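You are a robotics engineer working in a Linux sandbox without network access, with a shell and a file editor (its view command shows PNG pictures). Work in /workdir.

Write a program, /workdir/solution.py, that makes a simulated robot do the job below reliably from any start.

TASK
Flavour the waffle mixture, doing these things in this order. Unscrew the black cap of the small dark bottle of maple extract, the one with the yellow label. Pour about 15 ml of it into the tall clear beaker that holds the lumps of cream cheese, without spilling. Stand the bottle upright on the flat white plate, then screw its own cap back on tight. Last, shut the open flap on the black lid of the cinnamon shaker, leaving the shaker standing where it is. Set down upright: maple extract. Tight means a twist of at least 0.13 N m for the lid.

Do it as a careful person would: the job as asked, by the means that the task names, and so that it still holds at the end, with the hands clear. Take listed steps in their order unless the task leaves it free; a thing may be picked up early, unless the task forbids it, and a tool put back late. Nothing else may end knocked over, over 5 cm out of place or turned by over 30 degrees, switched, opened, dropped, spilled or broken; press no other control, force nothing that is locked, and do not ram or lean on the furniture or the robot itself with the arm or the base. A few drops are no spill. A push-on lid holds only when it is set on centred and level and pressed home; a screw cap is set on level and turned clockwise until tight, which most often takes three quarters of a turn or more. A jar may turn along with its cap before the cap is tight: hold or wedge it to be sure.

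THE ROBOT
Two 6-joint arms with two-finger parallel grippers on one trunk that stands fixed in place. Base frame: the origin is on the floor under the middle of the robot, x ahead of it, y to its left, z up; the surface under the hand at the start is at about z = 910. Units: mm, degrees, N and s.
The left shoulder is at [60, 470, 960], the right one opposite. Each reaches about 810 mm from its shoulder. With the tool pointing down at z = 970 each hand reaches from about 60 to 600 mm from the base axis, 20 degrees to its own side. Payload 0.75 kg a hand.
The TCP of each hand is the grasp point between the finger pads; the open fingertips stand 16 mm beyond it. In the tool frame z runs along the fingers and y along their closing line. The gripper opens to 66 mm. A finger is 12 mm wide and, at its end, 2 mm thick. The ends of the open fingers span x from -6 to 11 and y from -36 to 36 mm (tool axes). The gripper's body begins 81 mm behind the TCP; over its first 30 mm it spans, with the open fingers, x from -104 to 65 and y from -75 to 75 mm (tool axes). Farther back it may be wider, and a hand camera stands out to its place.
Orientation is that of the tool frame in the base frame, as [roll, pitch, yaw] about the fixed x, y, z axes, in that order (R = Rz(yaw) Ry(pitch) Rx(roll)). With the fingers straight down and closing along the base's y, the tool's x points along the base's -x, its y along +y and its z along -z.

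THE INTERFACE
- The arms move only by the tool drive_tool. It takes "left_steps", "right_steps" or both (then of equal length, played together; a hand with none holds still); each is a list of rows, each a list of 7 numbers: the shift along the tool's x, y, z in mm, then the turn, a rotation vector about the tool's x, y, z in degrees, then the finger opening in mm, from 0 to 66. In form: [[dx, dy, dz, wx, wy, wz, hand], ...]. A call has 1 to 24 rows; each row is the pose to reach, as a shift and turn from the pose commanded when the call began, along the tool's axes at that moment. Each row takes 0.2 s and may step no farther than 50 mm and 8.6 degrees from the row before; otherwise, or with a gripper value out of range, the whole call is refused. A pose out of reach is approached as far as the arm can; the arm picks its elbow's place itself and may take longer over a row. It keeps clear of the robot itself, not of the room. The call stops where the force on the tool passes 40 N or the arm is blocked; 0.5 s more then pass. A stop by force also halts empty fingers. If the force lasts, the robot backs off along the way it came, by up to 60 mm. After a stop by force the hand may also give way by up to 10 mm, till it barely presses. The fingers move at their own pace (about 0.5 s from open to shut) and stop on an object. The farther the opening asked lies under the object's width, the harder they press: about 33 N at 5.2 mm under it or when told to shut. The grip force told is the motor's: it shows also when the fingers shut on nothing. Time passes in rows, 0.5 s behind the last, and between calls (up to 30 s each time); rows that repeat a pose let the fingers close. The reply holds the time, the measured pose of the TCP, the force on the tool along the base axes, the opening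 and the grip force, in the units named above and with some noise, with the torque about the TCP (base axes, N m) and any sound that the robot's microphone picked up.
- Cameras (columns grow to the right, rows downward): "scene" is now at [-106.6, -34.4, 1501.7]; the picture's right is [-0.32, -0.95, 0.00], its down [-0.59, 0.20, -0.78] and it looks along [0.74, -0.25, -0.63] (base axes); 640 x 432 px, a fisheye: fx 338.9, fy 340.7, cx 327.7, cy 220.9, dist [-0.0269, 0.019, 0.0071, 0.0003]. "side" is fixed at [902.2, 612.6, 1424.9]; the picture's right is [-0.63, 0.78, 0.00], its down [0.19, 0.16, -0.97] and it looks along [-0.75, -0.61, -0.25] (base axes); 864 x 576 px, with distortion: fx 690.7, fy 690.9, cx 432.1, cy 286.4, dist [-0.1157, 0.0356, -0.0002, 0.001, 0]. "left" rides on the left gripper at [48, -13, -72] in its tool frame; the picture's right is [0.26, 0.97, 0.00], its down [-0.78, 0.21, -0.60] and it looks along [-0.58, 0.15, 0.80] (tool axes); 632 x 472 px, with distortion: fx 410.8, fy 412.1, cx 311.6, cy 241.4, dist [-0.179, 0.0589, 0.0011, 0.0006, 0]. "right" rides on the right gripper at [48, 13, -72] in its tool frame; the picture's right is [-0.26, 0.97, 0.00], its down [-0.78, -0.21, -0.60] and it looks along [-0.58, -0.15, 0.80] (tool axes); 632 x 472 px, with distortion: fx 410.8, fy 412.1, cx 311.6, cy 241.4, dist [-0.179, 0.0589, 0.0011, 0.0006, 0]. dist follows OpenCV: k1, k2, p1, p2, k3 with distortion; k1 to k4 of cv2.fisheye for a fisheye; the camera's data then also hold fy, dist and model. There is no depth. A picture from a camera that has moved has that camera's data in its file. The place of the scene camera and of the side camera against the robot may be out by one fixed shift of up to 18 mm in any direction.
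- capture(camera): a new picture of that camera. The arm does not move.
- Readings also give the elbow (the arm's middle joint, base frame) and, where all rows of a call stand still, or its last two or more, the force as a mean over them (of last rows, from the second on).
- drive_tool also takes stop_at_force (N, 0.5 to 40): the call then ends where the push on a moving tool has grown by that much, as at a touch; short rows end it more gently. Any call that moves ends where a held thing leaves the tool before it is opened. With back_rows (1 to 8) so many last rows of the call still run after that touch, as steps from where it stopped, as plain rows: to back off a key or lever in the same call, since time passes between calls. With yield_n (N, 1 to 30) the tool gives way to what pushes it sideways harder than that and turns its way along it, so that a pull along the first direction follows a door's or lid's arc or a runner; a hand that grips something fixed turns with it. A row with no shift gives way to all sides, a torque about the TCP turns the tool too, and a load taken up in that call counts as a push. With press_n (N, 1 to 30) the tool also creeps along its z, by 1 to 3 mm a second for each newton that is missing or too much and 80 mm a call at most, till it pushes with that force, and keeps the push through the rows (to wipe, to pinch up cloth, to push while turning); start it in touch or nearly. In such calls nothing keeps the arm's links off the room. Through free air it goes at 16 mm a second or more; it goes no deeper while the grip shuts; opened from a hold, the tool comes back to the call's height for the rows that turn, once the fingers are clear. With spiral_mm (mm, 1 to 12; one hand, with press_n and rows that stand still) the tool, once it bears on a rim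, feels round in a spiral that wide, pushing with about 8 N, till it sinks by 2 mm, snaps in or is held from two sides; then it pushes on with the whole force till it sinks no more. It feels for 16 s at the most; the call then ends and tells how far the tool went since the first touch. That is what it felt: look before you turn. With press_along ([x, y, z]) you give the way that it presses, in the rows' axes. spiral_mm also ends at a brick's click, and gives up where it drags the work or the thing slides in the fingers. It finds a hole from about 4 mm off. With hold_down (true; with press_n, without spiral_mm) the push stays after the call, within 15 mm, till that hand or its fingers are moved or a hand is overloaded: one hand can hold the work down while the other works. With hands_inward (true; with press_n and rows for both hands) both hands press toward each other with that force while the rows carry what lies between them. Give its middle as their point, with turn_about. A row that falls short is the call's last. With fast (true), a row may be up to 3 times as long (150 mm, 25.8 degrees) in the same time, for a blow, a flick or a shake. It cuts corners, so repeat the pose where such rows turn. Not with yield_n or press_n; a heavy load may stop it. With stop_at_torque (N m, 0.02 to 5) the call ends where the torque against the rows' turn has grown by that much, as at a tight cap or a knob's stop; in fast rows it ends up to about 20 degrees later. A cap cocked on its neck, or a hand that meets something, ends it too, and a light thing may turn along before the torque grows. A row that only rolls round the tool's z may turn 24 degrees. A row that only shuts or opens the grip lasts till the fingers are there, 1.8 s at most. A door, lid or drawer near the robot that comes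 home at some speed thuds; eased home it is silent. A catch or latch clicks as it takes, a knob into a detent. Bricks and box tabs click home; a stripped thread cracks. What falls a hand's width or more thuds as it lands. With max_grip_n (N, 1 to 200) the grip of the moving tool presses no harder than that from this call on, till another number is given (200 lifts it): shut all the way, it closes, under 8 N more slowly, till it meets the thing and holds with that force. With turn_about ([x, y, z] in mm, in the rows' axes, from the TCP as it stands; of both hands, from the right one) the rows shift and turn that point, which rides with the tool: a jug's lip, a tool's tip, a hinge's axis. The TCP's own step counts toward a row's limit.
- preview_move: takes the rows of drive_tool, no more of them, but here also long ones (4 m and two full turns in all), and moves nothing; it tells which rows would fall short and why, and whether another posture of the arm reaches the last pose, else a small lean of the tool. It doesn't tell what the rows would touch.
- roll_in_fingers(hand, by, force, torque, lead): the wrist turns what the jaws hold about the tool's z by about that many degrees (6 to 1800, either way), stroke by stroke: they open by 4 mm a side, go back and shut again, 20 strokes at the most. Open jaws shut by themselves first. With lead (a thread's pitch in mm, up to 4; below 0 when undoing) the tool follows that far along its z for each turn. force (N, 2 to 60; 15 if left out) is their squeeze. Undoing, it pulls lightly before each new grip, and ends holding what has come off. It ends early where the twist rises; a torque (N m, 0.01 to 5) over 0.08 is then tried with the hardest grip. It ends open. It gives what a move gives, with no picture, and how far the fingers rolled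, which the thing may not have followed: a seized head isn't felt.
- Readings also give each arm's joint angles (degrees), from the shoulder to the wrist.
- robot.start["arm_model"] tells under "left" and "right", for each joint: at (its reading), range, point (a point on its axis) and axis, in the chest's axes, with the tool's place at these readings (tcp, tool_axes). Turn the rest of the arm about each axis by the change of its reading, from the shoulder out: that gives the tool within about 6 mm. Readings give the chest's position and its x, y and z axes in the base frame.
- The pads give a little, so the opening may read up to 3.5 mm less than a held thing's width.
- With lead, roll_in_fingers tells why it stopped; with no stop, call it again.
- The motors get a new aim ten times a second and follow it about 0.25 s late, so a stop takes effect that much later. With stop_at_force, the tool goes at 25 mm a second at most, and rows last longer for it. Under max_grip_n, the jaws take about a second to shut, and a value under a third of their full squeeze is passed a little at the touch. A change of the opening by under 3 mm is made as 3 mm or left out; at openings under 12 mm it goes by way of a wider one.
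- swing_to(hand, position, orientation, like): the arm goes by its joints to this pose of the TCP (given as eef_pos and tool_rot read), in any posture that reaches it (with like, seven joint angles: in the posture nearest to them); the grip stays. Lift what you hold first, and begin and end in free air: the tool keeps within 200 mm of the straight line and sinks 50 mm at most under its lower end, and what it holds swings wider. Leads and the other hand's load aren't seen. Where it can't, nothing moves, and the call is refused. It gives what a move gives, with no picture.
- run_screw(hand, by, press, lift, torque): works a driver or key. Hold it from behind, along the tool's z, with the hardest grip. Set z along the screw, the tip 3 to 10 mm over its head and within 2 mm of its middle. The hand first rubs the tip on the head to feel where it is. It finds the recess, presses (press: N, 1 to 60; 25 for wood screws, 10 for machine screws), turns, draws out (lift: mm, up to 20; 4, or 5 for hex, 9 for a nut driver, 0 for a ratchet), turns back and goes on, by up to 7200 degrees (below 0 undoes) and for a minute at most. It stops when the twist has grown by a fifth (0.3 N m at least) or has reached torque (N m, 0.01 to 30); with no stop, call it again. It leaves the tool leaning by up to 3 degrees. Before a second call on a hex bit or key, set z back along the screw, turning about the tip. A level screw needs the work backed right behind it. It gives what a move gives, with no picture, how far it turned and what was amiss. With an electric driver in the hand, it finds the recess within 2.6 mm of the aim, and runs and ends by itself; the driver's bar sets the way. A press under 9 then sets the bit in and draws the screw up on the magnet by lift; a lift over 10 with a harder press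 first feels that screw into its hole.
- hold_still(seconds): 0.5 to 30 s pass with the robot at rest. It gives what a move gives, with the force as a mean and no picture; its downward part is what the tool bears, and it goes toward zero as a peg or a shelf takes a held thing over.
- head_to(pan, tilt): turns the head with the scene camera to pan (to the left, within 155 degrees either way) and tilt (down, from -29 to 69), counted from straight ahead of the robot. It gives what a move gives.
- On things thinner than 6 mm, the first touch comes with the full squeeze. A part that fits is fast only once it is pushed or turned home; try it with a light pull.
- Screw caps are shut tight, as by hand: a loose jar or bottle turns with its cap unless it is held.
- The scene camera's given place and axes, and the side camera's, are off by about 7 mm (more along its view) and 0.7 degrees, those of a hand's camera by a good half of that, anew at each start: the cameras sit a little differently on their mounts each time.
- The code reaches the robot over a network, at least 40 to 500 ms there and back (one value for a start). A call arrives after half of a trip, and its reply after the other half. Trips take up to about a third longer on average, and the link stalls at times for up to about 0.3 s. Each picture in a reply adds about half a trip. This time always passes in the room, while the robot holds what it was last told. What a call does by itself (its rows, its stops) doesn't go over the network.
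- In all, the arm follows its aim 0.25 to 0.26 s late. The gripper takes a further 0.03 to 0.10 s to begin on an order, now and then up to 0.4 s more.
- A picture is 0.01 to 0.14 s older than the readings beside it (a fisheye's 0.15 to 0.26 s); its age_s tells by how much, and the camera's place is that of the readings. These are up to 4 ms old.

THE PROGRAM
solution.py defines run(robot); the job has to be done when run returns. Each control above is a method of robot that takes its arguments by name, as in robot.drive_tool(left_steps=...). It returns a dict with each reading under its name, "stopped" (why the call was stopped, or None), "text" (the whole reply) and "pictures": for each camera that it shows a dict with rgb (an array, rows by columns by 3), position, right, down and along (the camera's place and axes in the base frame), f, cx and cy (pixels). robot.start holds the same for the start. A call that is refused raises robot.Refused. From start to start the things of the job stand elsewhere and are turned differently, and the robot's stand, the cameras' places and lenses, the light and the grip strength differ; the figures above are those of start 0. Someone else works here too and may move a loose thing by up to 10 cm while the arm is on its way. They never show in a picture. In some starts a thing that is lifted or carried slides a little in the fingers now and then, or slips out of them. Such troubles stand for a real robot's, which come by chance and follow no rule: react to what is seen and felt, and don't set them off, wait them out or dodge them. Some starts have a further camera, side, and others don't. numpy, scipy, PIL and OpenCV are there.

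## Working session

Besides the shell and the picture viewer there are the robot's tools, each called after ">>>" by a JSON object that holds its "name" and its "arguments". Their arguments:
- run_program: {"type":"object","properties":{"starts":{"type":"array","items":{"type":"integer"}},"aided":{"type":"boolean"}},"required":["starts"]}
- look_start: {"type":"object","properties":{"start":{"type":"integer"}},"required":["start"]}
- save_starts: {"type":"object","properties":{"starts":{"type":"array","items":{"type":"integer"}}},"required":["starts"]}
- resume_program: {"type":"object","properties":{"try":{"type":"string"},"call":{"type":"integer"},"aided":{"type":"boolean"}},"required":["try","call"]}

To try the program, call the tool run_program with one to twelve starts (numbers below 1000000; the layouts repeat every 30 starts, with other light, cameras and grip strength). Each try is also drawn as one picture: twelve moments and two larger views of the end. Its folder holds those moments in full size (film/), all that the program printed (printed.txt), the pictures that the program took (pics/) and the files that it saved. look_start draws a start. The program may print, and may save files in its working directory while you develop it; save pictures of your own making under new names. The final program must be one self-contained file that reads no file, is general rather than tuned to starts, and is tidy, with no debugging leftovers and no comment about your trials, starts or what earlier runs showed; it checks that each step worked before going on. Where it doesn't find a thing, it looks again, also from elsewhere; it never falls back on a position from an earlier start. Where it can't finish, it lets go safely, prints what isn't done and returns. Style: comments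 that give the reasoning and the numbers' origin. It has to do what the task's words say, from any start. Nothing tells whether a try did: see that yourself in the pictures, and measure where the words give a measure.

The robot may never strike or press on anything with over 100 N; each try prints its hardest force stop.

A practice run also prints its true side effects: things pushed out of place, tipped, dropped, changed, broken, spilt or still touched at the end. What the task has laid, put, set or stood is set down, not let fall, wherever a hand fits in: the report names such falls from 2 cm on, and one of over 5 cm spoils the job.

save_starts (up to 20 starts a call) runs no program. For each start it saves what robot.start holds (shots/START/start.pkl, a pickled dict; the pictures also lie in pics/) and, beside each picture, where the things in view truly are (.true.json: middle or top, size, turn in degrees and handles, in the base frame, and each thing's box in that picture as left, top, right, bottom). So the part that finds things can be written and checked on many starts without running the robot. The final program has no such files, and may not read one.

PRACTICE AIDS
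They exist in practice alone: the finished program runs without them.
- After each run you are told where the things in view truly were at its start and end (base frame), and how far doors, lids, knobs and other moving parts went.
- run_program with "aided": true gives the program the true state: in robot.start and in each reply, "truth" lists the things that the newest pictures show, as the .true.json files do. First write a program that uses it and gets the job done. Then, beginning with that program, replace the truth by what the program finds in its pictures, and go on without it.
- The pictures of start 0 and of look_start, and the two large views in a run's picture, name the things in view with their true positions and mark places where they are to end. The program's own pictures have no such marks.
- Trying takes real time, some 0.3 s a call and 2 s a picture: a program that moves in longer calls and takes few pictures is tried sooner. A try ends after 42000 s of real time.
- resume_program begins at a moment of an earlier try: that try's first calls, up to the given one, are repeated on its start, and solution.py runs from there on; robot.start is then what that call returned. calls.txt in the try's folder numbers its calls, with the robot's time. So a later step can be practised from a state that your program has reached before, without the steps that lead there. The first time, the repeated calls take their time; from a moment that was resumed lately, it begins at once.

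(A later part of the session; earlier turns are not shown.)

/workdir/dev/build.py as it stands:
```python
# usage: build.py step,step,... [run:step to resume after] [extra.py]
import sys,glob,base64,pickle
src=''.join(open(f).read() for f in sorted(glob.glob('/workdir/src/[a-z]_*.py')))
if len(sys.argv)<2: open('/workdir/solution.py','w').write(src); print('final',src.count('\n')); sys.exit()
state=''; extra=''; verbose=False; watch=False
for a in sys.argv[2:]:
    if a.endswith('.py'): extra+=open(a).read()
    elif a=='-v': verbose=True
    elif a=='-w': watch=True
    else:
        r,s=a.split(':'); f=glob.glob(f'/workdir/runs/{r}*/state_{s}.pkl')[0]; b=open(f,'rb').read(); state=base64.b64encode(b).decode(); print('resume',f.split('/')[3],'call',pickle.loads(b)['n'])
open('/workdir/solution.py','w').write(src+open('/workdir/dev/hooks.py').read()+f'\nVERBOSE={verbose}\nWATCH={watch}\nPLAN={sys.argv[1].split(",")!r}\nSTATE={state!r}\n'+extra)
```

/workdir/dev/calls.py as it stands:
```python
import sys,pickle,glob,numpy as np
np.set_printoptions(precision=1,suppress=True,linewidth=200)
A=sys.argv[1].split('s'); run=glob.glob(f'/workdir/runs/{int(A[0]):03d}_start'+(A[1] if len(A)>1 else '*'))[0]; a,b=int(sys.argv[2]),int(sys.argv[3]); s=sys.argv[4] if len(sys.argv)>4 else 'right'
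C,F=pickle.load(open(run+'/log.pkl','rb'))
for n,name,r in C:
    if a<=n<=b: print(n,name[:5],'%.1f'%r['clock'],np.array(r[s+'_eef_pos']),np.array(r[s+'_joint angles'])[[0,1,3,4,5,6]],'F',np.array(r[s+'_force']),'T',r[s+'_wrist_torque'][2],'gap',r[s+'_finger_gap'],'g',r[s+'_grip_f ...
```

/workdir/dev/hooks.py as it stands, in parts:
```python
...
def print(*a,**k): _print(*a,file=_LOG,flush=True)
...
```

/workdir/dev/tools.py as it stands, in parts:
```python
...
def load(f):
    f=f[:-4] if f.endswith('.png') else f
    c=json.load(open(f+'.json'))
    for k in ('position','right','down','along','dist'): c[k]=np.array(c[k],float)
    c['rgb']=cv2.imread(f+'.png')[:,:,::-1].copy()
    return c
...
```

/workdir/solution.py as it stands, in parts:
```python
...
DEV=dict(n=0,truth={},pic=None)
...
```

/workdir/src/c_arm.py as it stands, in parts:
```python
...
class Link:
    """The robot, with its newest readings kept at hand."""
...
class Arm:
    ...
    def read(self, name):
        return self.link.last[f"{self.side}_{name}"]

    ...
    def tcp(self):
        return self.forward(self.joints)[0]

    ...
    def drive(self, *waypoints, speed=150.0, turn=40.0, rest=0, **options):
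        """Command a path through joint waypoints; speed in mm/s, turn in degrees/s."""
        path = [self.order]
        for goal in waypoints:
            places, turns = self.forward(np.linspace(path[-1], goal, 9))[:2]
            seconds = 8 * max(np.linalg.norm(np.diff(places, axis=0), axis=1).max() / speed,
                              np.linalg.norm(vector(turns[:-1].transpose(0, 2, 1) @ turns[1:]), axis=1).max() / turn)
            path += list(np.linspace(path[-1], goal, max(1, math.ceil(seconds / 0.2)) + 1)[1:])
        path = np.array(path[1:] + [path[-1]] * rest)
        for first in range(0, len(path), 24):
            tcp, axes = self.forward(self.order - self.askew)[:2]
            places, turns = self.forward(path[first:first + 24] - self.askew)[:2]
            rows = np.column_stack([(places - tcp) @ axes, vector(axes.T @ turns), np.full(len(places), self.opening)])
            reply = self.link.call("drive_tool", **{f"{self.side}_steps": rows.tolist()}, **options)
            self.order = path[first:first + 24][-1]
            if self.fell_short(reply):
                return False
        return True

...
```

View /workdir/m1.png

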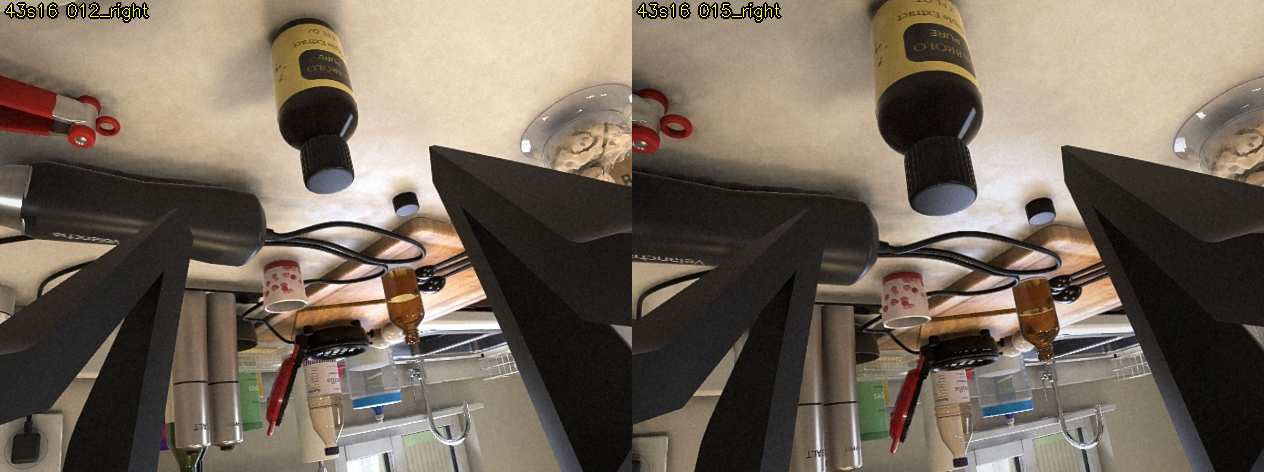

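```bash
cd /workdir && sed -n 1,32p runs/026_start0/log.txt | cut -c1-200; python3 dev/calls.py 26s0 46 50; echo; sed -n 1,40p runs/043_start0/log.txt | cut -c1-200
```

```text
   find (7, 'right') CAPPED 0.55 [478.9 -82.  907.9] d [-3.2 15.4 -2.1] lean [-1.9  2.3]
   find (10, 'right') CAPPED 0.54 [466.4 -65.2 909.6] d [ 1.   0.9 -0.4] lean [ 0.  -0.2]
   find (12, 'right') CAPPED 0.53 [465.8 -66.3 911. ] d [-0.8  0.1  1.6] lean [-0.7 -0.6]
   find (16, 'right') CAPPED 0.45 [462.8 -69.4 910.3] d [0.7 0.  0.4] lean [-0.9 -0.5]
   fingers 0 17 right [ 457.7  -72.5 1003.8] q [44.8 33.7 52.2  0.6 80.5 -0.1] lead [-0.1 -0.5  0.2  0.2 -0.3  0. ] gap 21.6 F [-17.0, -15.9, -1.7] T -0.03
      before maple  [399.0, -650.0, 957.0] y-89.0 t3 | lid [398.0, -652.0, 997.0] y-89.0 t3 | rel 0
   lower 31 True [ 393.9 -641.7 1021.8] by [ 3.6 -1.1 -1.9] maple  [400.0, -651.0, 956.0] y-89.0 t4 | lid [401.0, -653.0, 996.0] y-89.0 t4 | rel 0
   fingers 35 32 right [ 396.1 -642.8 1016.9] q [-27.5  -4.6 104.8   0.7  66.2  -0.4] lead [-0.   0.2  0.3 -0.2  0.1 -0. ] gap 35.6 F [-0.5, 0.4, 2.7] T 0.05
   fingers 66 34 right [ 375.2 -635.7 1101.1] q [-28.2  -9.8  94.3   1.   81.1  -0.8] lead [ 0.3 -1.2 -0.2 -0.5 -0.4  0.4] gap 65.6 F [-0.9, 0.6, -10.0] T 0.02
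   find (38, 'right') CAPPED 0.52 [ 395.8 -636.1  908.6] d [20.5  7.5 -1.4] lean [ 0.8 -0.4]
   find (41, 'right') CAPPED 0.46 [ 399.5 -638.9  909.9] d [-1.8 -0.1 -0.1] lean [-0.2 -0. ]
   find (43, 'right') CAPPED 0.45 [ 398.8 -638.9  912.4] d [0.5 0.1 2.5] lean [-0.1  0.1]
   find (46, 'right') CAPPED 0.51 [ 398.  -638.9  912.2] d [-0.2 -0.6 -0.2] lean [-0.2  0.5]
   fingers 0 47 right [ 398.7 -635.9 1002.8] q [-26.3   4.1  95.9   0.4  79.8   0.1] lead [ 0.2  0.4 -0.1 -0.3 -0.2  0.1] gap 21.6 F [3.1, -3.0, 8.9] T 0.01
   STOP 49 stopped in row 1 (right hand): the held thing left the tool; the commanded pose is now the measured one
    > 49 stopped in row 1 (right hand): the held thing left the tool; the commanded pose is now the measured one
~~~~~~~~~~~~~~~~~~~~~~~~~^^
  File "solution.py", line 958, in fetch_bottle
    if self.pick_bottle():
       ~~~~~~~~~~~~~~~~^^
  File "solution.py", line 905, in pick_bottle
    arm.go(self.grasp_poses(at_height(found.foot, COUNTER), arm.axes)[3], arm.axes, within=10, speed=80)
    ~~~~~~^^^^^^^^^^^^^^^^^^^^^^^^^^^^^^^^^^^^^^^^^^^^^^^^^^^^^^^^^^^^^^^^^^^^^^^^^^^^^^^^^^^^^^^^^^^^^^
  File "solution.py", line 630, in go
    self.move(*(self.solve(start + share * (tcp - start), self.forward(guess)[1], guess)[0]
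    ~~~~~~~~~^^^^^^^^^^^^^^^^^^^^^^^^^^^^^^^^^^^^^^^^^^^^^^^^^^^^^^^^^^^^^^^^^^^^^^^^^^^^^^
                for share, guess in zip(shares, on_way)), **how)
                ^^^^^^^^^^^^^^^^^^^^^^^^^^^^^^^^^^^^^^^^^^^^^^^^
  File "solution.py", line 612, in move
    raise Trouble(f"the {self.side} arm was stopped on its way")
<run_path>.Trouble: the right arm was stopped on its way

47 drive 89.6 [ 398.2 -649.5 1003.2] [-26.3   4.2  95.9  -3.3  78.2   0.1] F [ 3.1 -3.   8.9] T 0.01 gap 21.6 g 33.3
48 drive 91.2 [ 400.  -653.  1025.8] [-26.6   4.1  91.6  -3.2  82.4  -0.3] F [ 1.   1.  -9.1] T 0.05 gap 23.2 g 0.1
49 drive 92.5 [ 399.2 -653.5 1028.9] [-26.7   3.9  91.3  -3.3  82.8  -0.3] F [-2.   0.2 -0.6] T 0.01 gap 0.0 g 26.3

   find (7, 'right') CAPPED 0.57 [479.2 -81.8 908.6] d [-3.2 15.6 -1.4] lean [-1.9  2.3]
   find (10, 'right') CAPPED 0.53 [466.9 -64.7 909.5] d [ 0.6  1.4 -0.5] lean [-0.  0.]
   find (14, 'right') CAPPED 0.53 [465.9 -65.7 911. ] d [-0.8 -1.   1.5] lean [-0.8 -0.7]
   find (16, 'right') CAPPED 0.45 [461.6 -69.4 910.5] d [0.5 0.  0.9] lean [-0.5 -0.4]
   fingers 0 17 right [458.6 -72.1 998.7] q [45.  33.1 54.4 -0.2 78.   0.1] lead [-0.1  0.  -0.1  0.6  0.1 -0.2] gap 21.6 F [4.5, 4.2, 9.3] T -0.03
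   lower 36 True [ 394.6 -460.1 1029.4] by [  0.7   1.  -29.9] 
   fingers 35 37 right [ 393.5 -458.7  996. ] q [  2.  -12.7 117.5  -0.   60.3   0.4] lead [-0.2  0.2  0.2 -0.  -0.1 -0.4] gap 35.6 F [-3.1, 0.9, 0.6] T 0.02
   stood [ 398.4 -458.3  910.8]
   fingers 66 39 right [ 370.5 -460.3 1076.6] q [  1.9 -19.3 108.1  -0.1  75.6   0.2] lead [-0.1 -1.2 -0.   0.  -0.3 -0.2] gap 65.6 F [-0.2, 0.0, -8.7] T 0.05
   find (43, 'right') CAPPED 0.51 [ 394.9 -458.2  907.3] d [11.8  4.4 -2.7] lean [0.8 0.2]
   find (46, 'right') CAPPED 0.46 [ 399.5 -456.7  908.1] d [-0.7  0.2 -1.9] lean [ 0.1 -0.3]
   find (48, 'right') CAPPED 0.46 [ 400.2 -458.7  910.5] d [ 0.2 -0.2  2.4] lean [-0.4  0. ]
   find (53, 'right') CAPPED 0.48 [ 397.7 -458.6  910.7] d [-0.1 -0.1  0.3] lean [-0.2  0.3]
   fingers 0 54 right [ 398.  -458.5 1001.6] q [  2.   -2.3 103.9  -0.1  79.3  -0.3] lead [ 0.2 -0.  -0.2 -0.  -0.1  0.1] gap 21.6 F [-6.4, -2.0, 0.4] T 0.01
== fetch_bottle call 58 t 94.7 real 242 maple  [127.0, -46.0, 1035.0] y-144.0 t4 | lid [125.0, -45.0, 1075.0] y-144.0 t4 | rel 0
   find (61, 'left') LABELLED 0.95 [111.6 -42.6 989.5] d [-2.2  1.6 -1. ] lean [-4.6  2.3]
   find (64, 'left') LABELLED 0.92 [118.4 -49.5 992.9] d [ 6.9 -6.9  3.4] lean [-4.6  1. ]
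   find (66, 'left') LABELLED 0.72 [119.3 -49.1 993.3] d [0.8 0.4 0.4] lean [-4.6  0.8]
   fingers 0 70 left [ 116.3  -48.7 1025.3] q [ 83.3  12.4 126.   -1.7 -51.   -3.6] lead [ 0.  -1.7 -0.8  0.  -0.1  0.1] gap 36.0 F [1.6, 0.6, -0.8] T -0.11
== hand_to_left call 70 t 114.7 real 60 maple  [126.0, -44.0, 1036.0] y-144.0 t4 | lid [123.0, -43.0, 1076.0] y-144.0 t4 | rel 0
   fingers 66 71 right [ 109.8  -40.7 1082. ] q [ 83.8  15.8  64.8  -0.8 100.1 165.1] lead [-0.3 -0.1 -0.8  0.7  0.1  0. ] gap 65.6 F [-0.4, -1.4, 1.2] T 0.01
   find (72, 'right') CAPPED 0.34 [111.8 -41.7 991.9] d [-0.4  0.1  0.8] lean [-1.8  1.1]
   centred CAPPED calls 1 moved [0. 0. 0.] miss [ 0.8 -0.6  0.1] lean [ 0.5 -1. ] sc 0.34
   fingers 0 73 right [ 109.8  -40.6 1081.9] q [ 83.8  15.8  64.8  -0.8 100.1 165. ] lead [-0.3 -0.1 -0.8  0.7  0.1  0.1] gap 21.6 F [-0.5, -0.5, 2.6] T 0.01
   hang_cap 16.0
== unscrew call 76 t 129.0 real 32 maple  [126.0, -43.0, 1037.0] y-144.0 t3 | lid [123.0, -40.0, 1102.0] y-174.0 t2 | rel -30
   lower 94 True [ 397.  -456.   955.3] by [ -1.8  -0.2 -29.4] 
   fingers 35 95 right [ 395.1 -451.7  926.3] q [  2.5   1.  115.3   1.3  63.3   0.9] lead [-0.4  0.8  0.3 -0.6 -0.  -0.3] gap 35.2 F [-3.7, 3.8, 9.3] T -0.04
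   stood [ 395.3 -456.   909.9]
   fingers 66 97 right [ 395.1 -451.  1020.6] q [  2.6  -4.8 103.1   1.1  80.4   1.4] lead [-0.4 -1.3 -0.3  0.   0.  -0.2] gap 65.6 F [-2.5, 1.2, -8.9] T -0.01
== park_cap call 97 t 159.0 real 57 maple  [125.0, -44.0, 1042.0] y-144.0 t4 | lid [401.0, -466.0, 919.0] y-60.0 t0 | rel 84
   find (106, 'right') UNCAPPED 0.42 [114.6 -39.5 986.6] d [ 4.1  0.6 -4.1] lean [-1.7  0. ]
   find (112, 'right') UNCAPPED 0.45 [113.4 -39.2 987.1] d [-1.2  0.3  0.5] lean [-1.  -0.3]
   find (120, 'right') UNCAPPED 0.42 [113.8 -39.5 986.5] d [ 0.4 -0.3 -0.6] lean [-1.3  0.1]
   find (129, 'right') UNCAPPED 0.44 [113.6 -39.3 985.7] d [-0.3  0.2 -0.8] lean [-1.  -0.3]
   centred UNCAPPED calls 24 moved [  3.6   0.3 -20.3] miss [-1.1 -0.2 -1.3] lean [0.5 0.3] sc 0.44
   fingers 0 130 right [ 112.9  -39.  1073.4] q [  83.7   15.2   67.3   -1.5   97.2 -164.5] lead [-0.2 -0.1 -0.4  0.7  0.   0.1] gap 17.2 F [-2.0, -13.0, -0.3] T -0.02
   fingers 66 131 left [ 118.5  -47.4 1019. ] q [ 82.8  12.7 126.3  -2.5 -50.7  -2.5] lead [ 0.4 -0.7 -0.3  0.8 -0.4 -0.6] gap 66.0 F [0.0, 3.6, 2.7] T -0.08
   handed back 134 216.2 [ 112.7  -38.4 1071.5] maple  [128.0, -42.0, 1026.0] y-144.0 t3 | lid [401.0, -466.0, 919.0] y-60.0 t0 | rel 84
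   find (138, 'right') PLATE_RIM 0.69 [ 336.4 -224.2  913. ] d [-7.8 -4.8  3. ] lean [ 0.1 -0.2]
```

```bash
cd /workdir && sed -n 4,12p runs/043_start8/log.txt | cut -c1-170; echo; sed -n 4,12p runs/043_start3/log.txt | cut -c1-170; echo; awk '/== stand_on_plate/,/== screw_tight/' runs/043_start3/log.txt | cut -c1-170; python3 - <<'EOF'
import pickle,glob,numpy as np
# any reading with the fingers told to shut but a weak grip
for run in sorted(glob.glob('runs/0[2-4]*_start*')):
    try: C,F=pickle.load(open(run+'/log.pkl','rb'))
    except Exception: continue
    for s in ('left','right'):
        for (n0,_,a),(n,_,b) in zip(C,C[1:]):
            if a[s+'_grip_force']>20 and a[s+'_finger_gap']>10 and (b[s+'_grip_force']<20 and b[s+'_finger_gap']-a[s+'_finger_gap']<6): print(run,s,n,b['clock'],a[s+'_finger_gap'],b[s+'_finger_gap'],b[s+'_grip_force'],b[s+'_eef_pos'])
EOF
```

```text
   find (16, 'right') CAPPED 0.83 [370.1   9.2 905.8] d [1.6 1.9 1.1] lean [0.1 0.2]
   find (19, 'right') CAPPED 0.81 [369.1  10.6 906.3] d [-1.1 -0.  -0. ] lean [0.5 0. ]
   fingers 0 20 right [366.3  11.5 996.6] q [ 66.7  21.1  85.  -41.4  43.2  62. ] lead [-0.  -0.1 -0.3  0.6 -0.6 -0.4] gap 22.0 F [-3.1, -8.8, 2.0] T -0.19
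   lower 36 True [ 323.6 -737.7 1025.2] by [  0.4  -2.2 -15.5] 
   fingers 35 37 right [ 323.9 -738.9 1008.7] q [-45.5 -19.5 132.1  -0.5  21.3   1.1] lead [ 0.2  0.3  0.  -1.1  0.2  0.7] gap 35.9 F [-1.6, 3.1, 3.0] T 0.0
   stood [ 325.8 -744.4  920.4]
   fingers 66 39 right [ 281.3 -697.9 1070.9] q [-46.1 -35.9 132.    0.6  36.5   0.3] lead [ 0.5 -0.8 -0.7 -1.   0.2  0.7] gap 65.8 F [2.2, -4.7, -4.1] T 0.02
   find (43, 'right') CAPPED 0.64 [ 321.2 -735.9  904.9] d [  0.5 -25.5  -5.1] lean [ 0.4 -3.1]
   find (46, 'right') CAPPED 0.53 [ 322.6 -754.8  907.2] d [-0.9  1.9 -2.8] lean [0.5 0. ]

   find (16, 'right') CAPPED 0.68 [456.2  -9.  899.1] d [-0.7  0.1  1.1] lean [1.6 2. ]
   find (19, 'right') CAPPED 0.61 [463.2  -0.2 907.4] d [0.8 0.8 1.8] lean [-1.6 -1.7]
   fingers 0 20 right [454.5  -8.6 990.5] q [49.4 24.7 79.   0.3 33.3 -0.3] lead [ 0.  -0.1 -0.1  0.6 -0.1  0.2] gap 21.8 F [-5.9, -6.6, 1.2] T 0.02
   lower 43 True [ 424.  -562.6 1027.4] by [  0.    1.6 -36.9] 
   fingers 35 44 right [ 422.9 -561.   989.1] q [-14.4 -17.8 134.    1.6  19.4  -1. ] lead [ 0.   0.4  0.1 -1.2 -0.1  1.1] gap 35.9 F [-1.4, 1.5, 1.5] T -0.03
   stood [ 429.6 -562.2  901.6]
   fingers 66 46 right [ 367.1 -546.3 1052.7] q [-14.8 -35.  134.3   2.4  34.7  -1.7] lead [ 0.3 -0.7 -0.7 -1.3  0.3  0.9] gap 65.5 F [2.8, 0.6, 2.9] T 0.02
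   find (50, 'right') CAPPED 0.58 [ 415.5 -563.6  907.4] d [ -8.2 -15.3  -2.6] lean [ 2.9 -0.4]
   find (53, 'right') CAPPED 0.52 [ 434.4 -565.4  909.5] d [-0.3  1.  -0.5] lean [ 0.2 -0. ]

== stand_on_plate call 149 t 267.3 real 134 maple  [385.0, -221.0, 962.0] y92.0 t0 | lid [425.0, -563.0, 919.0] y8.0 t0 | rel -84
   find (152, 'right') CAP 0.79 [ 430.6 -564.9  909.2] d [ 3.7 -0.9 -0.8] lean [ 0.1 -0.1]
   find (154, 'right') CAP 0.77 [ 430.  -564.6  910.8] d [-0.6  0.3  1.5] lean [0.  0.1]
   fingers 0 157 right [ 429.  -564.   927.3] q [-14.2   9.  104.6  -0.2  66.4  -0.4] lead [-0.   0.1  0.3 -0.1  0.1 -0.1] gap 21.4 F [2.5, -1.9, 8.3] T -0.01
   fingers 33 158 right [ 429.  -563.9  927.2] q [-14.2   9.  104.6  -0.2  66.4  -0.4] lead [-0.   0.1  0.2 -0.1  0.2 -0.1] gap 33.5 F [0.9, 0.2, 0.8] T 0.03
   fingers 0 160 right [ 428.4 -563.4  926.1] q [-14.1   9.2 104.5  -0.3  66.7 -90.3] lead [-0.1 -0.1  0.4  0.1 -0.2 -0.2] gap 21.8 F [-4.3, 0.3, 1.9] T -0.03
   hang_cap 15.3
   find (161, 'right') CAP_TOP 0.69 [ 426.8 -566.9  913.4] d [-1.5 -3.5  6.6] lean [0.2 0.1]
   seen_depth 18.4
== pick_cap call 163 t 291.7 real 28 maple  [385.0, -221.0, 962.0] y92.0 t0 | lid [423.0, -561.0, 991.0] y8.0 t0 | rel -84
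   find (165, 'right') UNCAPPED 0.34 [ 392.7 -222.5  916.7] d [ 0.3 -0.4 -0. ] lean [-0. -0.]
   find (166, 'right') CAP_TOP 0.31 [ 398.6 -223.3 1043.8] d [ 7.2 -1.3 14.2] lean [0.1 0.6]
   seen_depth 14.6
   hang_cap 11.5
   mouth moved [ 0.1  0.5 -0. ]
   lower 184 True [ 392.3 -222.6 1023.1] by [ 2.1  1.7 -0.8] 
   lower 205 True [ 390.4 -224.  1023.3] by [  3.1   2.5 -12.3] 
   fingers 66 206 right [ 393.  -220.7  998.6] q [  36.9   13.9   83.5   -0.1   85.9 -165. ] lead [-0.2  0.   0.7  0.5 -0.3 -0.3] gap 65.5 F [-0.2, -1.5, 5.1] T 0.0
   seated depth 2.9
   mouth err [ 1.4 -1.7]
== set_cap_on call 206 t 340.8 real 80 maple  [386.0, -221.0, 962.0] y91.0 t0 | lid [386.0, -221.0, 1005.0] y131.0 t0 | rel 40
   find (208, 'right') CAPPED 0.43 [ 393.5 -222.   917.1] d [0.8 0.4 0.4] lean [0.2 0.5]
   find (214, 'right') CAPPED 0.39 [ 394.4 -219.2  916.9] d [ 0.   0.2 -0.1] lean [-0.2 -0.3]
   centred CAPPED calls 7 moved [0.9 0.4 7.8] miss [-0.4  0.1 -0.8] lean [-0.1  0.1] sc 0.39
   fingers 0 215 right [ 394.  -219.9 1005.8] q [  36.9   11.8   85.1   -0.2   83.2 -164.9] lead [-0.2  0.1  0.3  0.6 -0.1 -0. ] gap 21.4 F [-4.4, -3.5, 0.6] T -0.03
   bear 216 12 F [6.4, 5.0, 18.4] T -0.02 [ 394.1 -220.1 1005.7] q6 -165 lean [ 0.  -0.2] 
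   bear 217 12 F [-4.2, -2.4, 5.8] T 0.05 [ 394.1 -220.1 1005.8] q6 -165 lean [ 0.  -0.2] 
   bear 218 12 F [7.3, 4.9, 17.2] T 0.01 [ 394.1 -220.1 1005.7] q6 -165 lean [ 0.  -0.2] 
   bear 219 12 F [-6.1, -3.4, 3.8] T -0.05 [ 394.1 -220.2 1005.7] q6 -165 lean [-0.1 -0.1] 
   bear 220 12 F [5.3, 3.4, 17.5] T 0.07 [ 394.7 -220.7 1005.5] q6 -125 lean [-0.2 -0.2] 
   bear 221 12 F [-6.6, -5.4, 4.4] T 0.05 [ 394.1 -220.9 1005.1] q6 -85 lean [-0.2 -0.4] 
   bear 222 12 F [3.7, 3.4, 22.0] T 0.09 [ 393.8 -220.9 1004.7] q6 -45 lean [-0.3 -0.4] 
   bear 223 12 F [0.9, 0.2, 7.7] T 0.07 [ 393.  -220.3 1004.5] q6 -5 lean [-0.4 -0.3] 
   bear 224 12 F [4.0, 4.8, 16.0] T 0.12 [ 392.8 -219.5 1003.8] q6 35 lean [-0.4 -0.2] 
   bear 225 12 F [-5.1, -2.4, 3.0] T 0.08 [ 391.7 -217.7 1004.1] q6 75 lean [-0.6  0.1] 
   bear 226 12 F [4.1, 4.8, 17.7] T 0.1 [ 391.9 -217.6 1004. ] q6 115 lean [-0.4 -0. ] 
   bear 227 12 F [-4.0, -2.7, 6.3] T 0.09 [ 392.6 -218.2 1004. ] q6 155 lean [-0.3 -0.2] 
   bear 228 12 F [3.0, 3.6, 16.5] T 0.09 [ 392.8 -218.5 1003.9] q6 165 lean [-0.4 -0.1] 
   fingers 66 230 right [ 393.1 -220.4 1003.9] q [ 36.9  12.   85.1  -0.   83.4 164.8] lead [-0.2 -0.1  0.2  0.5 -0.4 -0.3] gap 65.9 F [-3.9, -2.4, -0.5] T -0.04
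   find (232, 'right') CAPPED 0.49 [ 392.7 -219.9  917.8] d [-0.8  0.7  0.8] lean [0.1 0.1]
   find (240, 'right') CAPPED 0.50 [ 393.2 -219.6  918.1] d [-0.1  0.   0.4] lean [-0.2  0. ]
   find (248, 'right') CAPPED 0.48 [ 392.3 -219.4  918.7] d [-0.1  0.1  0.5] lean [ 0.1 -0.1]
   find (254, 'right') CAPPED 0.51 [ 393.  -219.9  918. ] d [ 0.2  0.1 -0.6] lean [-0.1  0. ]
   centred CAPPED calls 23 moved [-0.2  0.6  4.7] miss [-0.9 -0.5  0.3] lean [-0.2 -0.1] sc 0.51
   fingers 0 255 right [ 393.9 -220.  1008.3] q [  36.8   11.8   84.7    0.1   83.7 -164.8] lead [-0.2 -0.1  0.3  0.5 -0.3 -0.1] gap 21.4 F [-3.4, -2.8, 1.3] T -0.04
   bear 256 32.0 F [4.8, 3.6, 15.5] T 0.02 [ 393.9 -220.  1008.2] q6 -165 lean [-0.3 -0. ] 
   bear 257 32.0 F [8.0, 7.1, 26.6] T -0.05 [ 393.9 -219.9 1007.9] q6 -165 lean [-0.2  0. ] 
   bear 258 32.0 F [13.4, 10.1, 35.5] T -0.01 [ 393.8 -220.  1007.8] q6 -165 lean [-0.2  0. ] 
   bear 259 32.0 F [2.2, 1.9, 24.4] T -0.01 [ 393.7 -220.1 1007.8] q6 -165 lean [-0.2  0. ] 
   bear 260 32.0 F [5.4, 2.9, 31.8] T 0.07 [ 393.7 -221.5 1006.9] q6 -125 lean [-0.3 -0.1] 
   bear 261 32.0 F [2.4, -0.9, 31.4] T 0.14 [ 393.3 -222.  1006.5] q6 -85 lean [-0.5 -0.2] 
   bear 262 32.0 F [0.6, 0.9, 30.2] T 0.24 [ 391.4 -220.2 1006.2] q6 -46 lean [-0.8  0.1] 
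   bear 263 32.0 F [6.6, 6.3, 35.9] T 0.25 [ 391.2 -219.8 1006. ] q6 -6 lean [-0.7  0. ] 
   fingers 66 265 right [ 392.1 -220.3 1006.2] q [36.9 11.7 85.1  0.1 83.7 -5.9] lead [-0.3 -0.1 -0.1  0.5 -0.3 -0.2] gap 65.5 F [1.0, 1.0, 0.5] T 0.0
== screw_tight call 265 t 425.0 real 105 maple  [387.0, -218.0, 962.0] y-135.0 t0 | lid [387.0, -218.0, 1002.0] y2.0 t0 | rel 137
runs/026_start0 right 48 91.2 21.6 23.2 0.1 [400.0, -653.0, 1025.8]
runs/036_start2 right 68 113.8 21.9 26.7 0.1 [99.9, -39.3, 1078.4]
runs/037_start2 right 65 113.5 21.9 26.7 0.1 [101.5, -41.5, 1079.6]
runs/037_start6 right 31 66.0 21.6 26.6 0.1 [117.1, -34.6, 1082.7]
runs/038_start6 right 29 64.4 21.6 26.6 0.1 [118.8, -33.7, 1083.6]
runs/039_start10 right 65 125.3 21.8 26.9 0.1 [99.0, -34.4, 1078.6]
runs/039_start11 right 62 130.5 21.6 27.4 0.0 [110.1, -31.8, 1080.4]
runs/039_start12 right 61 127.2 21.4 26.4 0.0 [118.6, -29.8, 1080.0]
runs/039_start7 right 27 60.8 21.8 27.1 0.1 [108.2, -30.5, 1077.1]
runs/043_start17 right 204 323.2 21.4 22.5 0.4 [432.5, -383.9, 1006.2]
```

```bash
cd /workdir && python3 dev/calls.py 43s17 198 208; cat > dev/x5.py <<'EOF'
# watch the bottle in the fingers while it is carried: short calls, a picture after each
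def watch(job):
    c=Link.call
    def _t(self,name,**kw):
        r=job.right
        r0=c(self,name,**kw)
        if name=='drive_tool' and r.opening==0:
            c(self,'capture',camera='right'); T=DEV['truth']['maple extract bottle']
            print('    ~',DEV['n'],'t',DEV['t'],'tcp',r.tcp,'gap',r.gap,r.read('grip_force'),'foot under tcp %.1f'%(r.tcp[2]-T['centre'][2]+45),'tilt',T.get('tilt'),np.array(T['centre'])-r.tcp)
        return r0
    Link.call=_t
EOF
sed -e 's/range(0, len(path), 24)/range(0, len(path), CH)/; s/first:first + 24/first:first + CH/g; s/^        for first in range/        CH = 3 if self.opening == 0 else 24\n        for first in range/' src/c_arm.py > /tmp/c_arm.py; cp src/c_arm.py /tmp/c_orig.py; cp /tmp/c_arm.py src/c_arm.py; python3 dev/build.py watch,fetch_bottle dev/x4.py dev/x5.py; cp /tmp/c_orig.py src/c_arm.py; grep -n "CH" solution.py | head
```

```text
198 drive 311.6 [ 433.1 -384.8 1006. ] [  12.5    6.    92.9    0.7   82.3 -164.7] F [ 7.6  1.8 32.3] T -0.02 gap 21.6 g 33.1
199 drive 313.5 [ 431.9 -385.2 1004.2] [  12.5    6.    93.3    0.6   82.2 -125.9] F [ 0.6 -0.1 27.9] T 0.24 gap 21.4 g 32.9
200 drive 315.5 [ 431.3 -384.3 1003.9] [ 12.6   6.   93.3   0.8  82.3 -85.8] F [-5.  -0.9 26.5] T 0.22 gap 21.4 g 33.0
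201 drive 317.9 [ 431.3 -384.6 1003.9] [ 12.6   6.   93.4   0.7  82.2 -46.2] F [-1.   0.5  1.1] T -0.06 gap 21.4 g 33.1
202 drive 319.8 [ 430.8 -383.3 1003.9] [12.7  6.  93.4  0.8 82.3 -6.9] F [ 3.2  1.6 11.1] T 0.08 gap 21.4 g 32.9
203 drive 321.8 [ 429.8 -381.2 1003.6] [12.9  6.  93.4  1.  82.3 33.1] F [ 1.   1.7 16.5] T 0.14 gap 21.4 g 32.8
204 drive 323.2 [ 432.5 -383.9 1006.2] [12.7  6.  92.9  0.6 82.5 33.2] F [-11.   -0.9  -5.2] T -0.03 gap 22.5 g 0.4
205 drive 325.4 [ 432.8 -384.9 1006.2] [12.6  6.  92.9  0.6 82.5 33. ] F [-0.5  0.5 -0.5] T -0.04 gap 65.7 g 0.0
206 drive 327.0 [ 432.4 -383.3 1052.7] [12.8  4.9 85.3  0.6 90.6 33.3] F [ 1.4  1.2 -8.1] T 0.03 gap 65.7 g 0.1
207 drive 328.4 [ 432.2 -383.4 1053.9] [12.8  4.9 85.2  0.6 90.7 33.3] F [ 2.8  0.2 -7. ] T 0.01 gap 65.7 g 0.1
601:        CH = 3 if self.opening == 0 else 24
602:        for first in range(0, len(path), CH):
604:            places, turns = self.forward(path[first:first + CH] - self.askew)[:2]
607:            self.order = path[first:first + CH][-1]
1504:    if WATCH: self.link.look('scene')
1505:    print('   bear',DEV['n'],f,'F',self.read('force'),'T',self.read('wrist_torque')[2],self.tcp,'q6 %.0f'%self.joints[5],'lean',self.axes[:2,2]*57.3,tru('maple extract bottle') if WATCH else ''); return r
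1510:    if WATCH: self.link.look('scene'); print('      before',tru())
1512:    if WATCH: self.link.look('scene')
1513:    print('   lower',DEV['n'],r,t,'by',self.tcp-t,tru() if WATCH else ''); return r
1549:WATCH=False
```

>>> {"name": "run_program", "arguments": {"starts": [16,8,0], "aided": true}}

```text
start 16: the program ran to its end; ended at 105 s after 111 calls; force stops 0; side effects: extract tipped; picture: runs/044_start16/film.png
truly, at the start (base frame, mm): maple extract bottle middle [457.0, -51.0, 955.0], turned -75.0 degrees; mixing beaker middle [410.0, 200.0, 1005.0], turned 118.0 degrees; side plate middle [402.0, -225.0, 920.0], turned 35.0 degrees; cinnamon shaker flap middle [429.0, 330.0, 1055.0], turned to 88.0 degrees (shut 0.0, open 110.0); cinnamon shaker cap middle [430.0, 330.0, 1029.0], turned -90.0 degrees; cinnamon shaker middle [430.0, 330.0, 972.0], turned -90.0 degrees; cream cheese slice middle [423.0, 207.0, 971.0]; cream cheese lump middle [412.0, 197.0, 939.0]; cereal bowl middle [614.0, 527.0, 962.0], turned -90.0 degrees; blender beater disc middle [625.0, -367.0, 940.0], turned to -0.0 degrees (shut 0.0, open 360.0); tongs middle [564.0, -281.0, 925.0], turned -90.0 degrees
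truly, at the end (base frame, mm): maple extract bottle middle [332.0, -383.0, 930.0], turned -129.0 degrees; mixing beaker middle [410.0, 200.0, 1005.0], turned 118.0 degrees; side plate middle [402.0, -225.0, 920.0], turned 35.0 degrees; cinnamon shaker flap middle [429.0, 330.0, 1055.0], turned to 88.0 degrees (shut 0.0, open 110.0); cinnamon shaker cap middle [430.0, 330.0, 1029.0], turned -90.0 degrees; lid middle [301.0, -358.0, 930.0], turned -129.0 degrees; cinnamon shaker middle [430.0, 330.0, 972.0], turned -90.0 degrees; cream cheese slice middle [423.0, 207.0, 971.0]; cream cheese lump middle [412.0, 197.0, 939.0]; cereal bowl middle [614.0, 527.0, 962.0], turned -90.0 degrees; blender beater disc middle [625.0, -367.0, 940.0], turned to -0.0 degrees (shut 0.0, open 360.0); tongs middle [564.0, -281.0, 925.0], turned -90.0 degrees
truly, parts that move: cinnamon shaker flap turns from 0 (shut) to 110 (open) degrees: 88 at the start, 88 to 88 on the way, 88 at the end; blender beater disc turns from 0 (shut) to 360 (open) degrees: -0 at the start, -0 to -0 on the way, -0 at the end; blender button slides from 0 (shut) to 3 (open) mm: -0 at the start, -0 to -0 on the way, -0 at the end; left gadget drawer slides from 0 (shut) to 360 (open) mm: 0 at the start, 0 to 0 on the way, 0 at the end; right gadget drawer slides from 0 (shut) to 360 (open) mm: 0 at the start, 0 to 0 on the way, 0 at the end
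ble(f"cannot find the {missing[0]}")
<run_path>.Trouble: cannot find the bottle

start 8: the program ran to its end; ended at 112 s after 117 calls; force stops 0; side effects: extract/cap is still touched; picture: runs/044_start8/film.png
truly, at the start (base frame, mm): maple extract bottle middle [364.0, 30.0, 955.0], turned -102.0 degrees; mixing beaker middle [450.0, 46.0, 1005.0], turned -90.0 degrees; side plate middle [342.0, -172.0, 920.0], turned 19.0 degrees; cinnamon shaker flap middle [379.0, 180.0, 1055.0], turned to 88.0 degrees (shut 0.0, open 110.0); tongs middle [514.0, -431.0, 925.0], turned -90.0 degrees; cinnamon shaker cap middle [380.0, 180.0, 1029.0], turned -90.0 degrees; cereal bowl middle [564.0, 377.0, 962.0], turned -90.0 degrees; cinnamon shaker middle [380.0, 180.0, 972.0], turned -90.0 degrees; stick blender middle [575.0, -341.0, 940.0], turned -90.0 degrees; blender button middle [575.0, -232.0, 969.0], slid to -0.0 (shut 0.0, open 3.0); paper towel middle [640.0, -638.0, 911.0], its own corners [[503.0, -568.0, 911.0], [508.0, -718.0, 911.0], [777.0, -708.0, 911.0], [772.0, -558.0, 911.0]], 100% lying open
truly, at the end (base frame, mm): maple extract bottle middle [107.0, -35.0, 1034.0], turned 152.0 degrees; mixing beaker middle [450.0, 46.0, 1005.0], turned -90.0 degrees; side plate middle [342.0, -172.0, 920.0], turned 19.0 degrees; cinnamon shaker flap middle [379.0, 180.0, 1055.0], turned to 88.0 degrees (shut 0.0, open 110.0); lid middle [106.0, -35.0, 1074.0], turned 152.0 degrees; cinnamon shaker cap middle [380.0, 180.0, 1029.0], turned -90.0 degrees; cereal bowl middle [564.0, 377.0, 962.0], turned -90.0 degrees; cream cheese slice middle [436.0, 46.0, 971.0]; cinnamon shaker middle [380.0, 180.0, 972.0], turned -90.0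 degrees; cream cheese lump middle [450.0, 50.0, 939.0]; sweetener bottle cap middle [518.0, -15.0, 917.0], turned -90.0 degrees
truly, parts that move: cinnamon shaker flap turns from 0 (shut) to 110 (open) degrees: 88 at the start, 88 to 88 on the way, 88 at the end; blender button slides from 0 (shut) to 3 (open) mm: -0 at the start, -0 to -0 on the way, -0 at the end; cutlery drawer slides from 0 (shut) to 360 (open) mm: 0 at the start, 0 to 0 on the way, 0 at the end; left gadget drawer slides from 0 (shut) to 360 (open) mm: 0 at the start, 0 to 0 on the way, 0 at the end

start 0: the program ran to its end; ended at 133 s after 130 calls; force stops 0; side effects: extract/cap is still touched; picture: runs/044_start0/film.png
truly, at the start (base frame, mm): maple extract bottle middle [473.0, -79.0, 955.0], turned -17.0 degrees; mixing beaker middle [375.0, 64.0, 1005.0], turned -117.0 degrees; side plate middle [350.0, -232.0, 920.0], turned 100.0 degrees; cinnamon shaker flap middle [379.0, 180.0, 1055.0], turned to 88.0 degrees (shut 0.0, open 110.0); tongs middle [514.0, -431.0, 925.0], turned -90.0 degrees; cinnamon shaker cap middle [380.0, 180.0, 1029.0], turned -90.0 degrees; cereal bowl middle [564.0, 377.0, 962.0], turned -90.0 degrees; cinnamon shaker middle [380.0, 180.0, 972.0], turned -90.0 degrees; stick blender middle [575.0, -341.0, 940.0], turned -90.0 degrees; blender button middle [575.0, -232.0, 969.0], slid to -0.0 (shut 0.0, open 3.0); cream cheese slice middle [363.0, 70.0, 971.0]
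truly, at the end (base frame, mm): maple extract bottle middle [127.0, -38.0, 1032.0], turned -143.0 degrees; mixing beaker middle [375.0, 64.0, 1005.0], turned -117.0 degrees; side plate middle [350.0, -232.0, 920.0], turned 100.0 degrees; cinnamon shaker flap middle [379.0, 180.0, 1055.0], turned to 88.0 degrees (shut 0.0, open 110.0); lid middle [125.0, -38.0, 1072.0], turned -143.0 degrees; cream cheese slice middle [363.0, 70.0, 971.0]; cream cheese lump middle [377.0, 67.0, 939.0]; cinnamon shaker cap middle [380.0, 180.0, 1029.0], turned -90.0 degrees; cereal bowl middle [564.0, 377.0, 962.0], turned -90.0 degrees; cinnamon shaker middle [380.0, 180.0, 972.0], turned -90.0 degrees; sweetener bottle cap middle [518.0, -15.0, 917.0], turned -90.0 degrees
truly, parts that move: cinnamon shaker flap turns from 0 (shut) to 110 (open) degrees: 88 at the start, 88 to 88 on the way, 88 at the end; blender button slides from 0 (shut) to 3 (open) mm: -0 at the start, -0 to -0 on the way, -0 at the end; salt mill button slides from 0 (shut) to 3 (open) mm: -0 at the start, -0 to -0 on the way, -0 at the end; left gadget drawer slides from 0 (shut) to 360 (open) mm: 0 at the start, 0 to 0 on the way, 0 at the end; right gadget drawer slides from 0 (shut) to 360 (open) mm: 0 at the start, 0 to 0 on the way, 0 at the end; blender beater disc turns from 0 (shut) to 360 (open) degrees: -0 at the start, -0 to -0 on the way, -0 at the end
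```

```bash
cd /workdir && for s in 16 8 0; do echo S$s; grep "~\|STOP\|fingers\|lower" runs/044_start$s/log.txt | awk '/~/{match($0,/foot under tcp [-0-9.]+/); f=substr($0,RSTART+15,RLENGTH-15); match($0,/tcp \[[^]]*\]/); t=substr($0,RSTART+4,RLENGTH-4); match($0,/gap [0-9.]+ [0-9.]+/); g=substr($0,RSTART+4,RLENGTH-4); n=split(t,a,/[ \]]+/); printf "%s:z%d f%s g%s; ", $4,a[n-1],f,g; next}{print "\n" substr($0,1,70)}'; done
```

```text
S16
33.3:z993 f82.5 g21.6 32.9; 
   fingers 0 18 right [437.8 -47.7 993.5] q [48.4 23.6 74.5 -0.6 53.6 
34.6:z999 f83.5 g21.6 33.4; 35.5:z1006 f82.8 g21.6 32.9; 36.7:z1048 f82.8 g21.6 33.0; 38.0:z1091 f82.4 g21.6 33.5; 39.3:z1104 f82.4 g21.6 32.6; 40.5:z1109 f83.0 g21.6 32.8; 41.8:z1109 f83.8 g21.6 32.8; 43.1:z1108 f83.7 g21.6 33.4; 44.4:z1106 f84.0 g21.6 33.0; 45.6:z1099 f84.3 g21.6 32.8; 46.7:z1094 f84.2 g21.6 32.3; 50.2:z1062 f84.6 g21.6 32.9; 51.5:z1027 f83.9 g21.6 32.7; 52.4:z1025 f84.7 g21.6 32.7; 53.4:z1022 f84.4 g21.6 33.0; 54.2:z1019 f84.3 g21.6 33.0; 55.1:z1016 f84.0 g21.6 32.8; 56.0:z1013 f84.4 g21.6 32.9; 56.8:z1010 f84.6 g21.6 33.4; 57.8:z1007 f84.8 g21.6 32.8; 58.7:z1004 f84.7 g21.6 33.1; 59.5:z1001 f84.9 g21.6 33.1; 60.4:z999 f85.0 g21.6 32.9; 61.2:z995 f84.7 g21.6 32.7; 62.1:z994 f83.9 g21.6 33.0; 63.0:z994 f83.8 g21.6 32.7; 63.9:z994 f83.8 g21.6 33.1; 
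   lower 73 True [ 432.4 -473.7 1027.9] by [  0.5  -1.2 -33.1] 

   fingers 35 74 right [ 431.3 -474.8  993.4] q [ -0.3 -13.  122.1  -1

   fingers 66 76 right [ 391.  -471.2 1069.1] q [ -0.2 -24.4 117.6  -0
82.5:z999 f89.7 g21.8 33.4; 
   fingers 0 86 right [ 442.6 -477.6  999.7] q [-1.2  5.6 94.7  0.1 80
83.8:z1012 f101.3 g22.0 32.6; 84.6:z1019 f100.6 g22.0 32.2; 85.9:z1053 f100.7 g22.0 33.1; 87.2:z1089 f101.1 g22.0 33.1; 
   STOP 95 stopped in row 3 (right hand): the held thing left the tool
89.6:z1104 f219.3 g0.0 25.4; 
   fingers 66 97 right [ 384.4 -416.6 1104.2] q [ 9.3 -5.4 87.8  0.1 9
S8
39.8:z997 f86.3 g21.9 33.0; 
   fingers 0 24 right [365.4  11.4 997.3] q [ 66.6  20.9  85.1 -41.   
41.1:z998 f87.2 g21.9 32.9; 42.3:z1011 f86.4 g21.9 33.5; 43.6:z1050 f86.7 g21.9 33.3; 44.9:z1090 f91.3 g21.7 32.8; 46.2:z1106 f91.2 g21.6 32.9; 47.5:z1112 f91.0 g21.6 32.6; 48.9:z1115 f90.9 g21.6 33.3; 50.2:z1115 f91.1 g21.6 32.8; 51.7:z1109 f90.7 g21.6 32.8; 53.0:z1101 f89.5 g21.6 33.5; 53.9:z1097 f90.2 g21.6 32.8; 57.4:z1066 f90.1 g21.6 32.8; 58.8:z1031 f90.2 g21.6 33.0; 59.8:z1027 f89.8 g21.6 33.8; 60.7:z1024 f90.7 g21.6 33.3; 61.6:z1022 f90.2 g21.6 32.8; 62.6:z1018 f90.3 g21.6 32.7; 63.5:z1016 f90.1 g21.6 33.0; 64.4:z1013 f90.4 g21.6 33.2; 65.4:z1009 f90.1 g21.6 32.8; 66.3:z1006 f89.6 g21.6 32.7; 67.3:z1003 f89.9 g21.6 33.0; 68.2:z1001 f90.5 g21.6 33.2; 69.1:z1001 f90.0 g21.6 33.3; 70.0:z1000 f89.8 g21.6 32.9; 71.0:z1000 f89.8 g21.6 32.9; 
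   lower 77 True [ 364.3 -374.7 1031.2] by [ -0.4   0.1 -30.4] 

   fingers 35 78 right [ 362.9 -374.1  999.4] q [ 17.7 -31.7 143.4  -0

   fingers 66 80 right [ 305.9 -391.7 1063.3] q [ 18.3 -50.1 140.7  -1
96.2:z1001 f90.4 g21.4 33.2; 
   fingers 0 93 right [ 374.4 -375.5 1001.4] q [ 16.7  -4.3 106.4   0.
97.6:z1010 f91.2 g21.4 32.8; 98.5:z1018 f91.0 g21.4 32.4; 99.8:z1053 f90.7 g21.4 33.4; 101.1:z1089 f90.9 g21.4 32.7; 102.7:z1102 f91.3 g21.4 32.8; 104.0:z1102 f91.0 g21.4 32.5; 105.3:z1100 f91.3 g21.4 33.1; 106.6:z1098 f91.4 g21.4 32.8; 107.9:z1095 f92.1 g21.4 33.1; 109.2:z1090 f92.0 g21.4 33.6; 110.5:z1083 f91.1 g21.4 33.4; 111.6:z1081 f92.0 g21.4 33.1; S0
33.4:z1000 f89.6 g22.0 33.0; 
   fingers 0 18 right [ 458.8  -73.5 1000.6] q [45.  33.9 52.5 -0.3 80
35.1:z1018 f90.4 g22.0 33.3; 36.7:z1029 f89.6 g22.0 32.5; 38.3:z1065 f89.8 g22.0 33.0; 39.6:z1078 f89.9 g22.0 32.4; 40.8:z1087 f89.5 g21.6 32.7; 42.4:z1103 f90.7 g21.6 32.7; 44.1:z1111 f90.7 g21.6 32.5; 45.7:z1115 f90.2 g21.6 32.8; 47.3:z1115 f90.2 g21.6 32.9; 49.0:z1108 f90.7 g21.6 33.1; 50.9:z1100 f91.0 g21.6 33.0; 52.1:z1095 f91.0 g21.6 33.1; 56.0:z1098 f91.3 g21.6 33.2; 57.5:z1095 f91.9 g21.6 33.1; 59.2:z1092 f91.9 g21.6 32.9; 63.0:z1060 f93.0 g21.6 32.8; 64.6:z1027 f92.1 g21.6 33.5; 65.9:z1028 f91.5 g21.6 33.5; 67.1:z1029 f92.1 g21.6 33.1; 68.3:z1029 f92.0 g21.6 32.8; 69.5:z1027 f92.0 g21.6 33.4; 70.8:z1024 f92.4 g21.6 32.8; 72.0:z1020 f91.9 g21.6 32.9; 73.2:z1018 f92.1 g21.6 32.5; 74.5:z1015 f92.7 g21.6 32.9; 75.7:z1012 f92.0 g21.6 32.9; 76.9:z1009 f92.2 g21.6 33.2; 78.2:z1005 f91.6 g21.6 33.1; 79.4:z1004 f92.4 g21.6 32.9; 80.7:z1002 f91.6 g21.6 32.8; 81.9:z1002 f91.0 g21.6 33.6; 83.2:z1002 f91.0 g21.6 33.0; 
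   lower 84 True [ 396.7 -641.9 1028.5] by [  6.9  -1.6 -26.4] 

   fingers 35 85 right [ 402.3 -642.4 1001.6] q [-26.4  -4.1 107.5  -0

   fingers 66 87 right [ 385.1 -631.5 1087. ] q [-26.  -10.2  97.8  -0
107.4:z1000 f89.5 g21.6 32.5; 
   fingers 0 100 right [ 408.3 -645.3 1000.5] q [-26.8   6.7  93.    0
109.0:z1012 f90.5 g21.6 33.3; 110.5:z1025 f90.0 g21.6 33.2; 112.2:z1056 f89.6 g21.6 32.8; 113.8:z1090 f89.5 g21.6 33.0; 116.1:z1103 f89.1 g21.6 33.4; 117.7:z1102 f89.8 g21.6 33.7; 119.3:z1104 f89.2 g21.6 32.9; 120.9:z1102 f89.1 g21.6 33.1; 122.7:z1099 f88.7 g21.6 33.1; 124.4:z1098 f89.1 g21.6 33.1; 126.0:z1094 f88.6 g21.6 33.2; 127.6:z1100 f89.0 g21.6 32.7; 129.3:z1097 f88.9 g21.6 33.1; 130.9:z1088 f89.0 g21.6 33.2; 132.5:z1076 f89.3 g21.6 32.2; 
```

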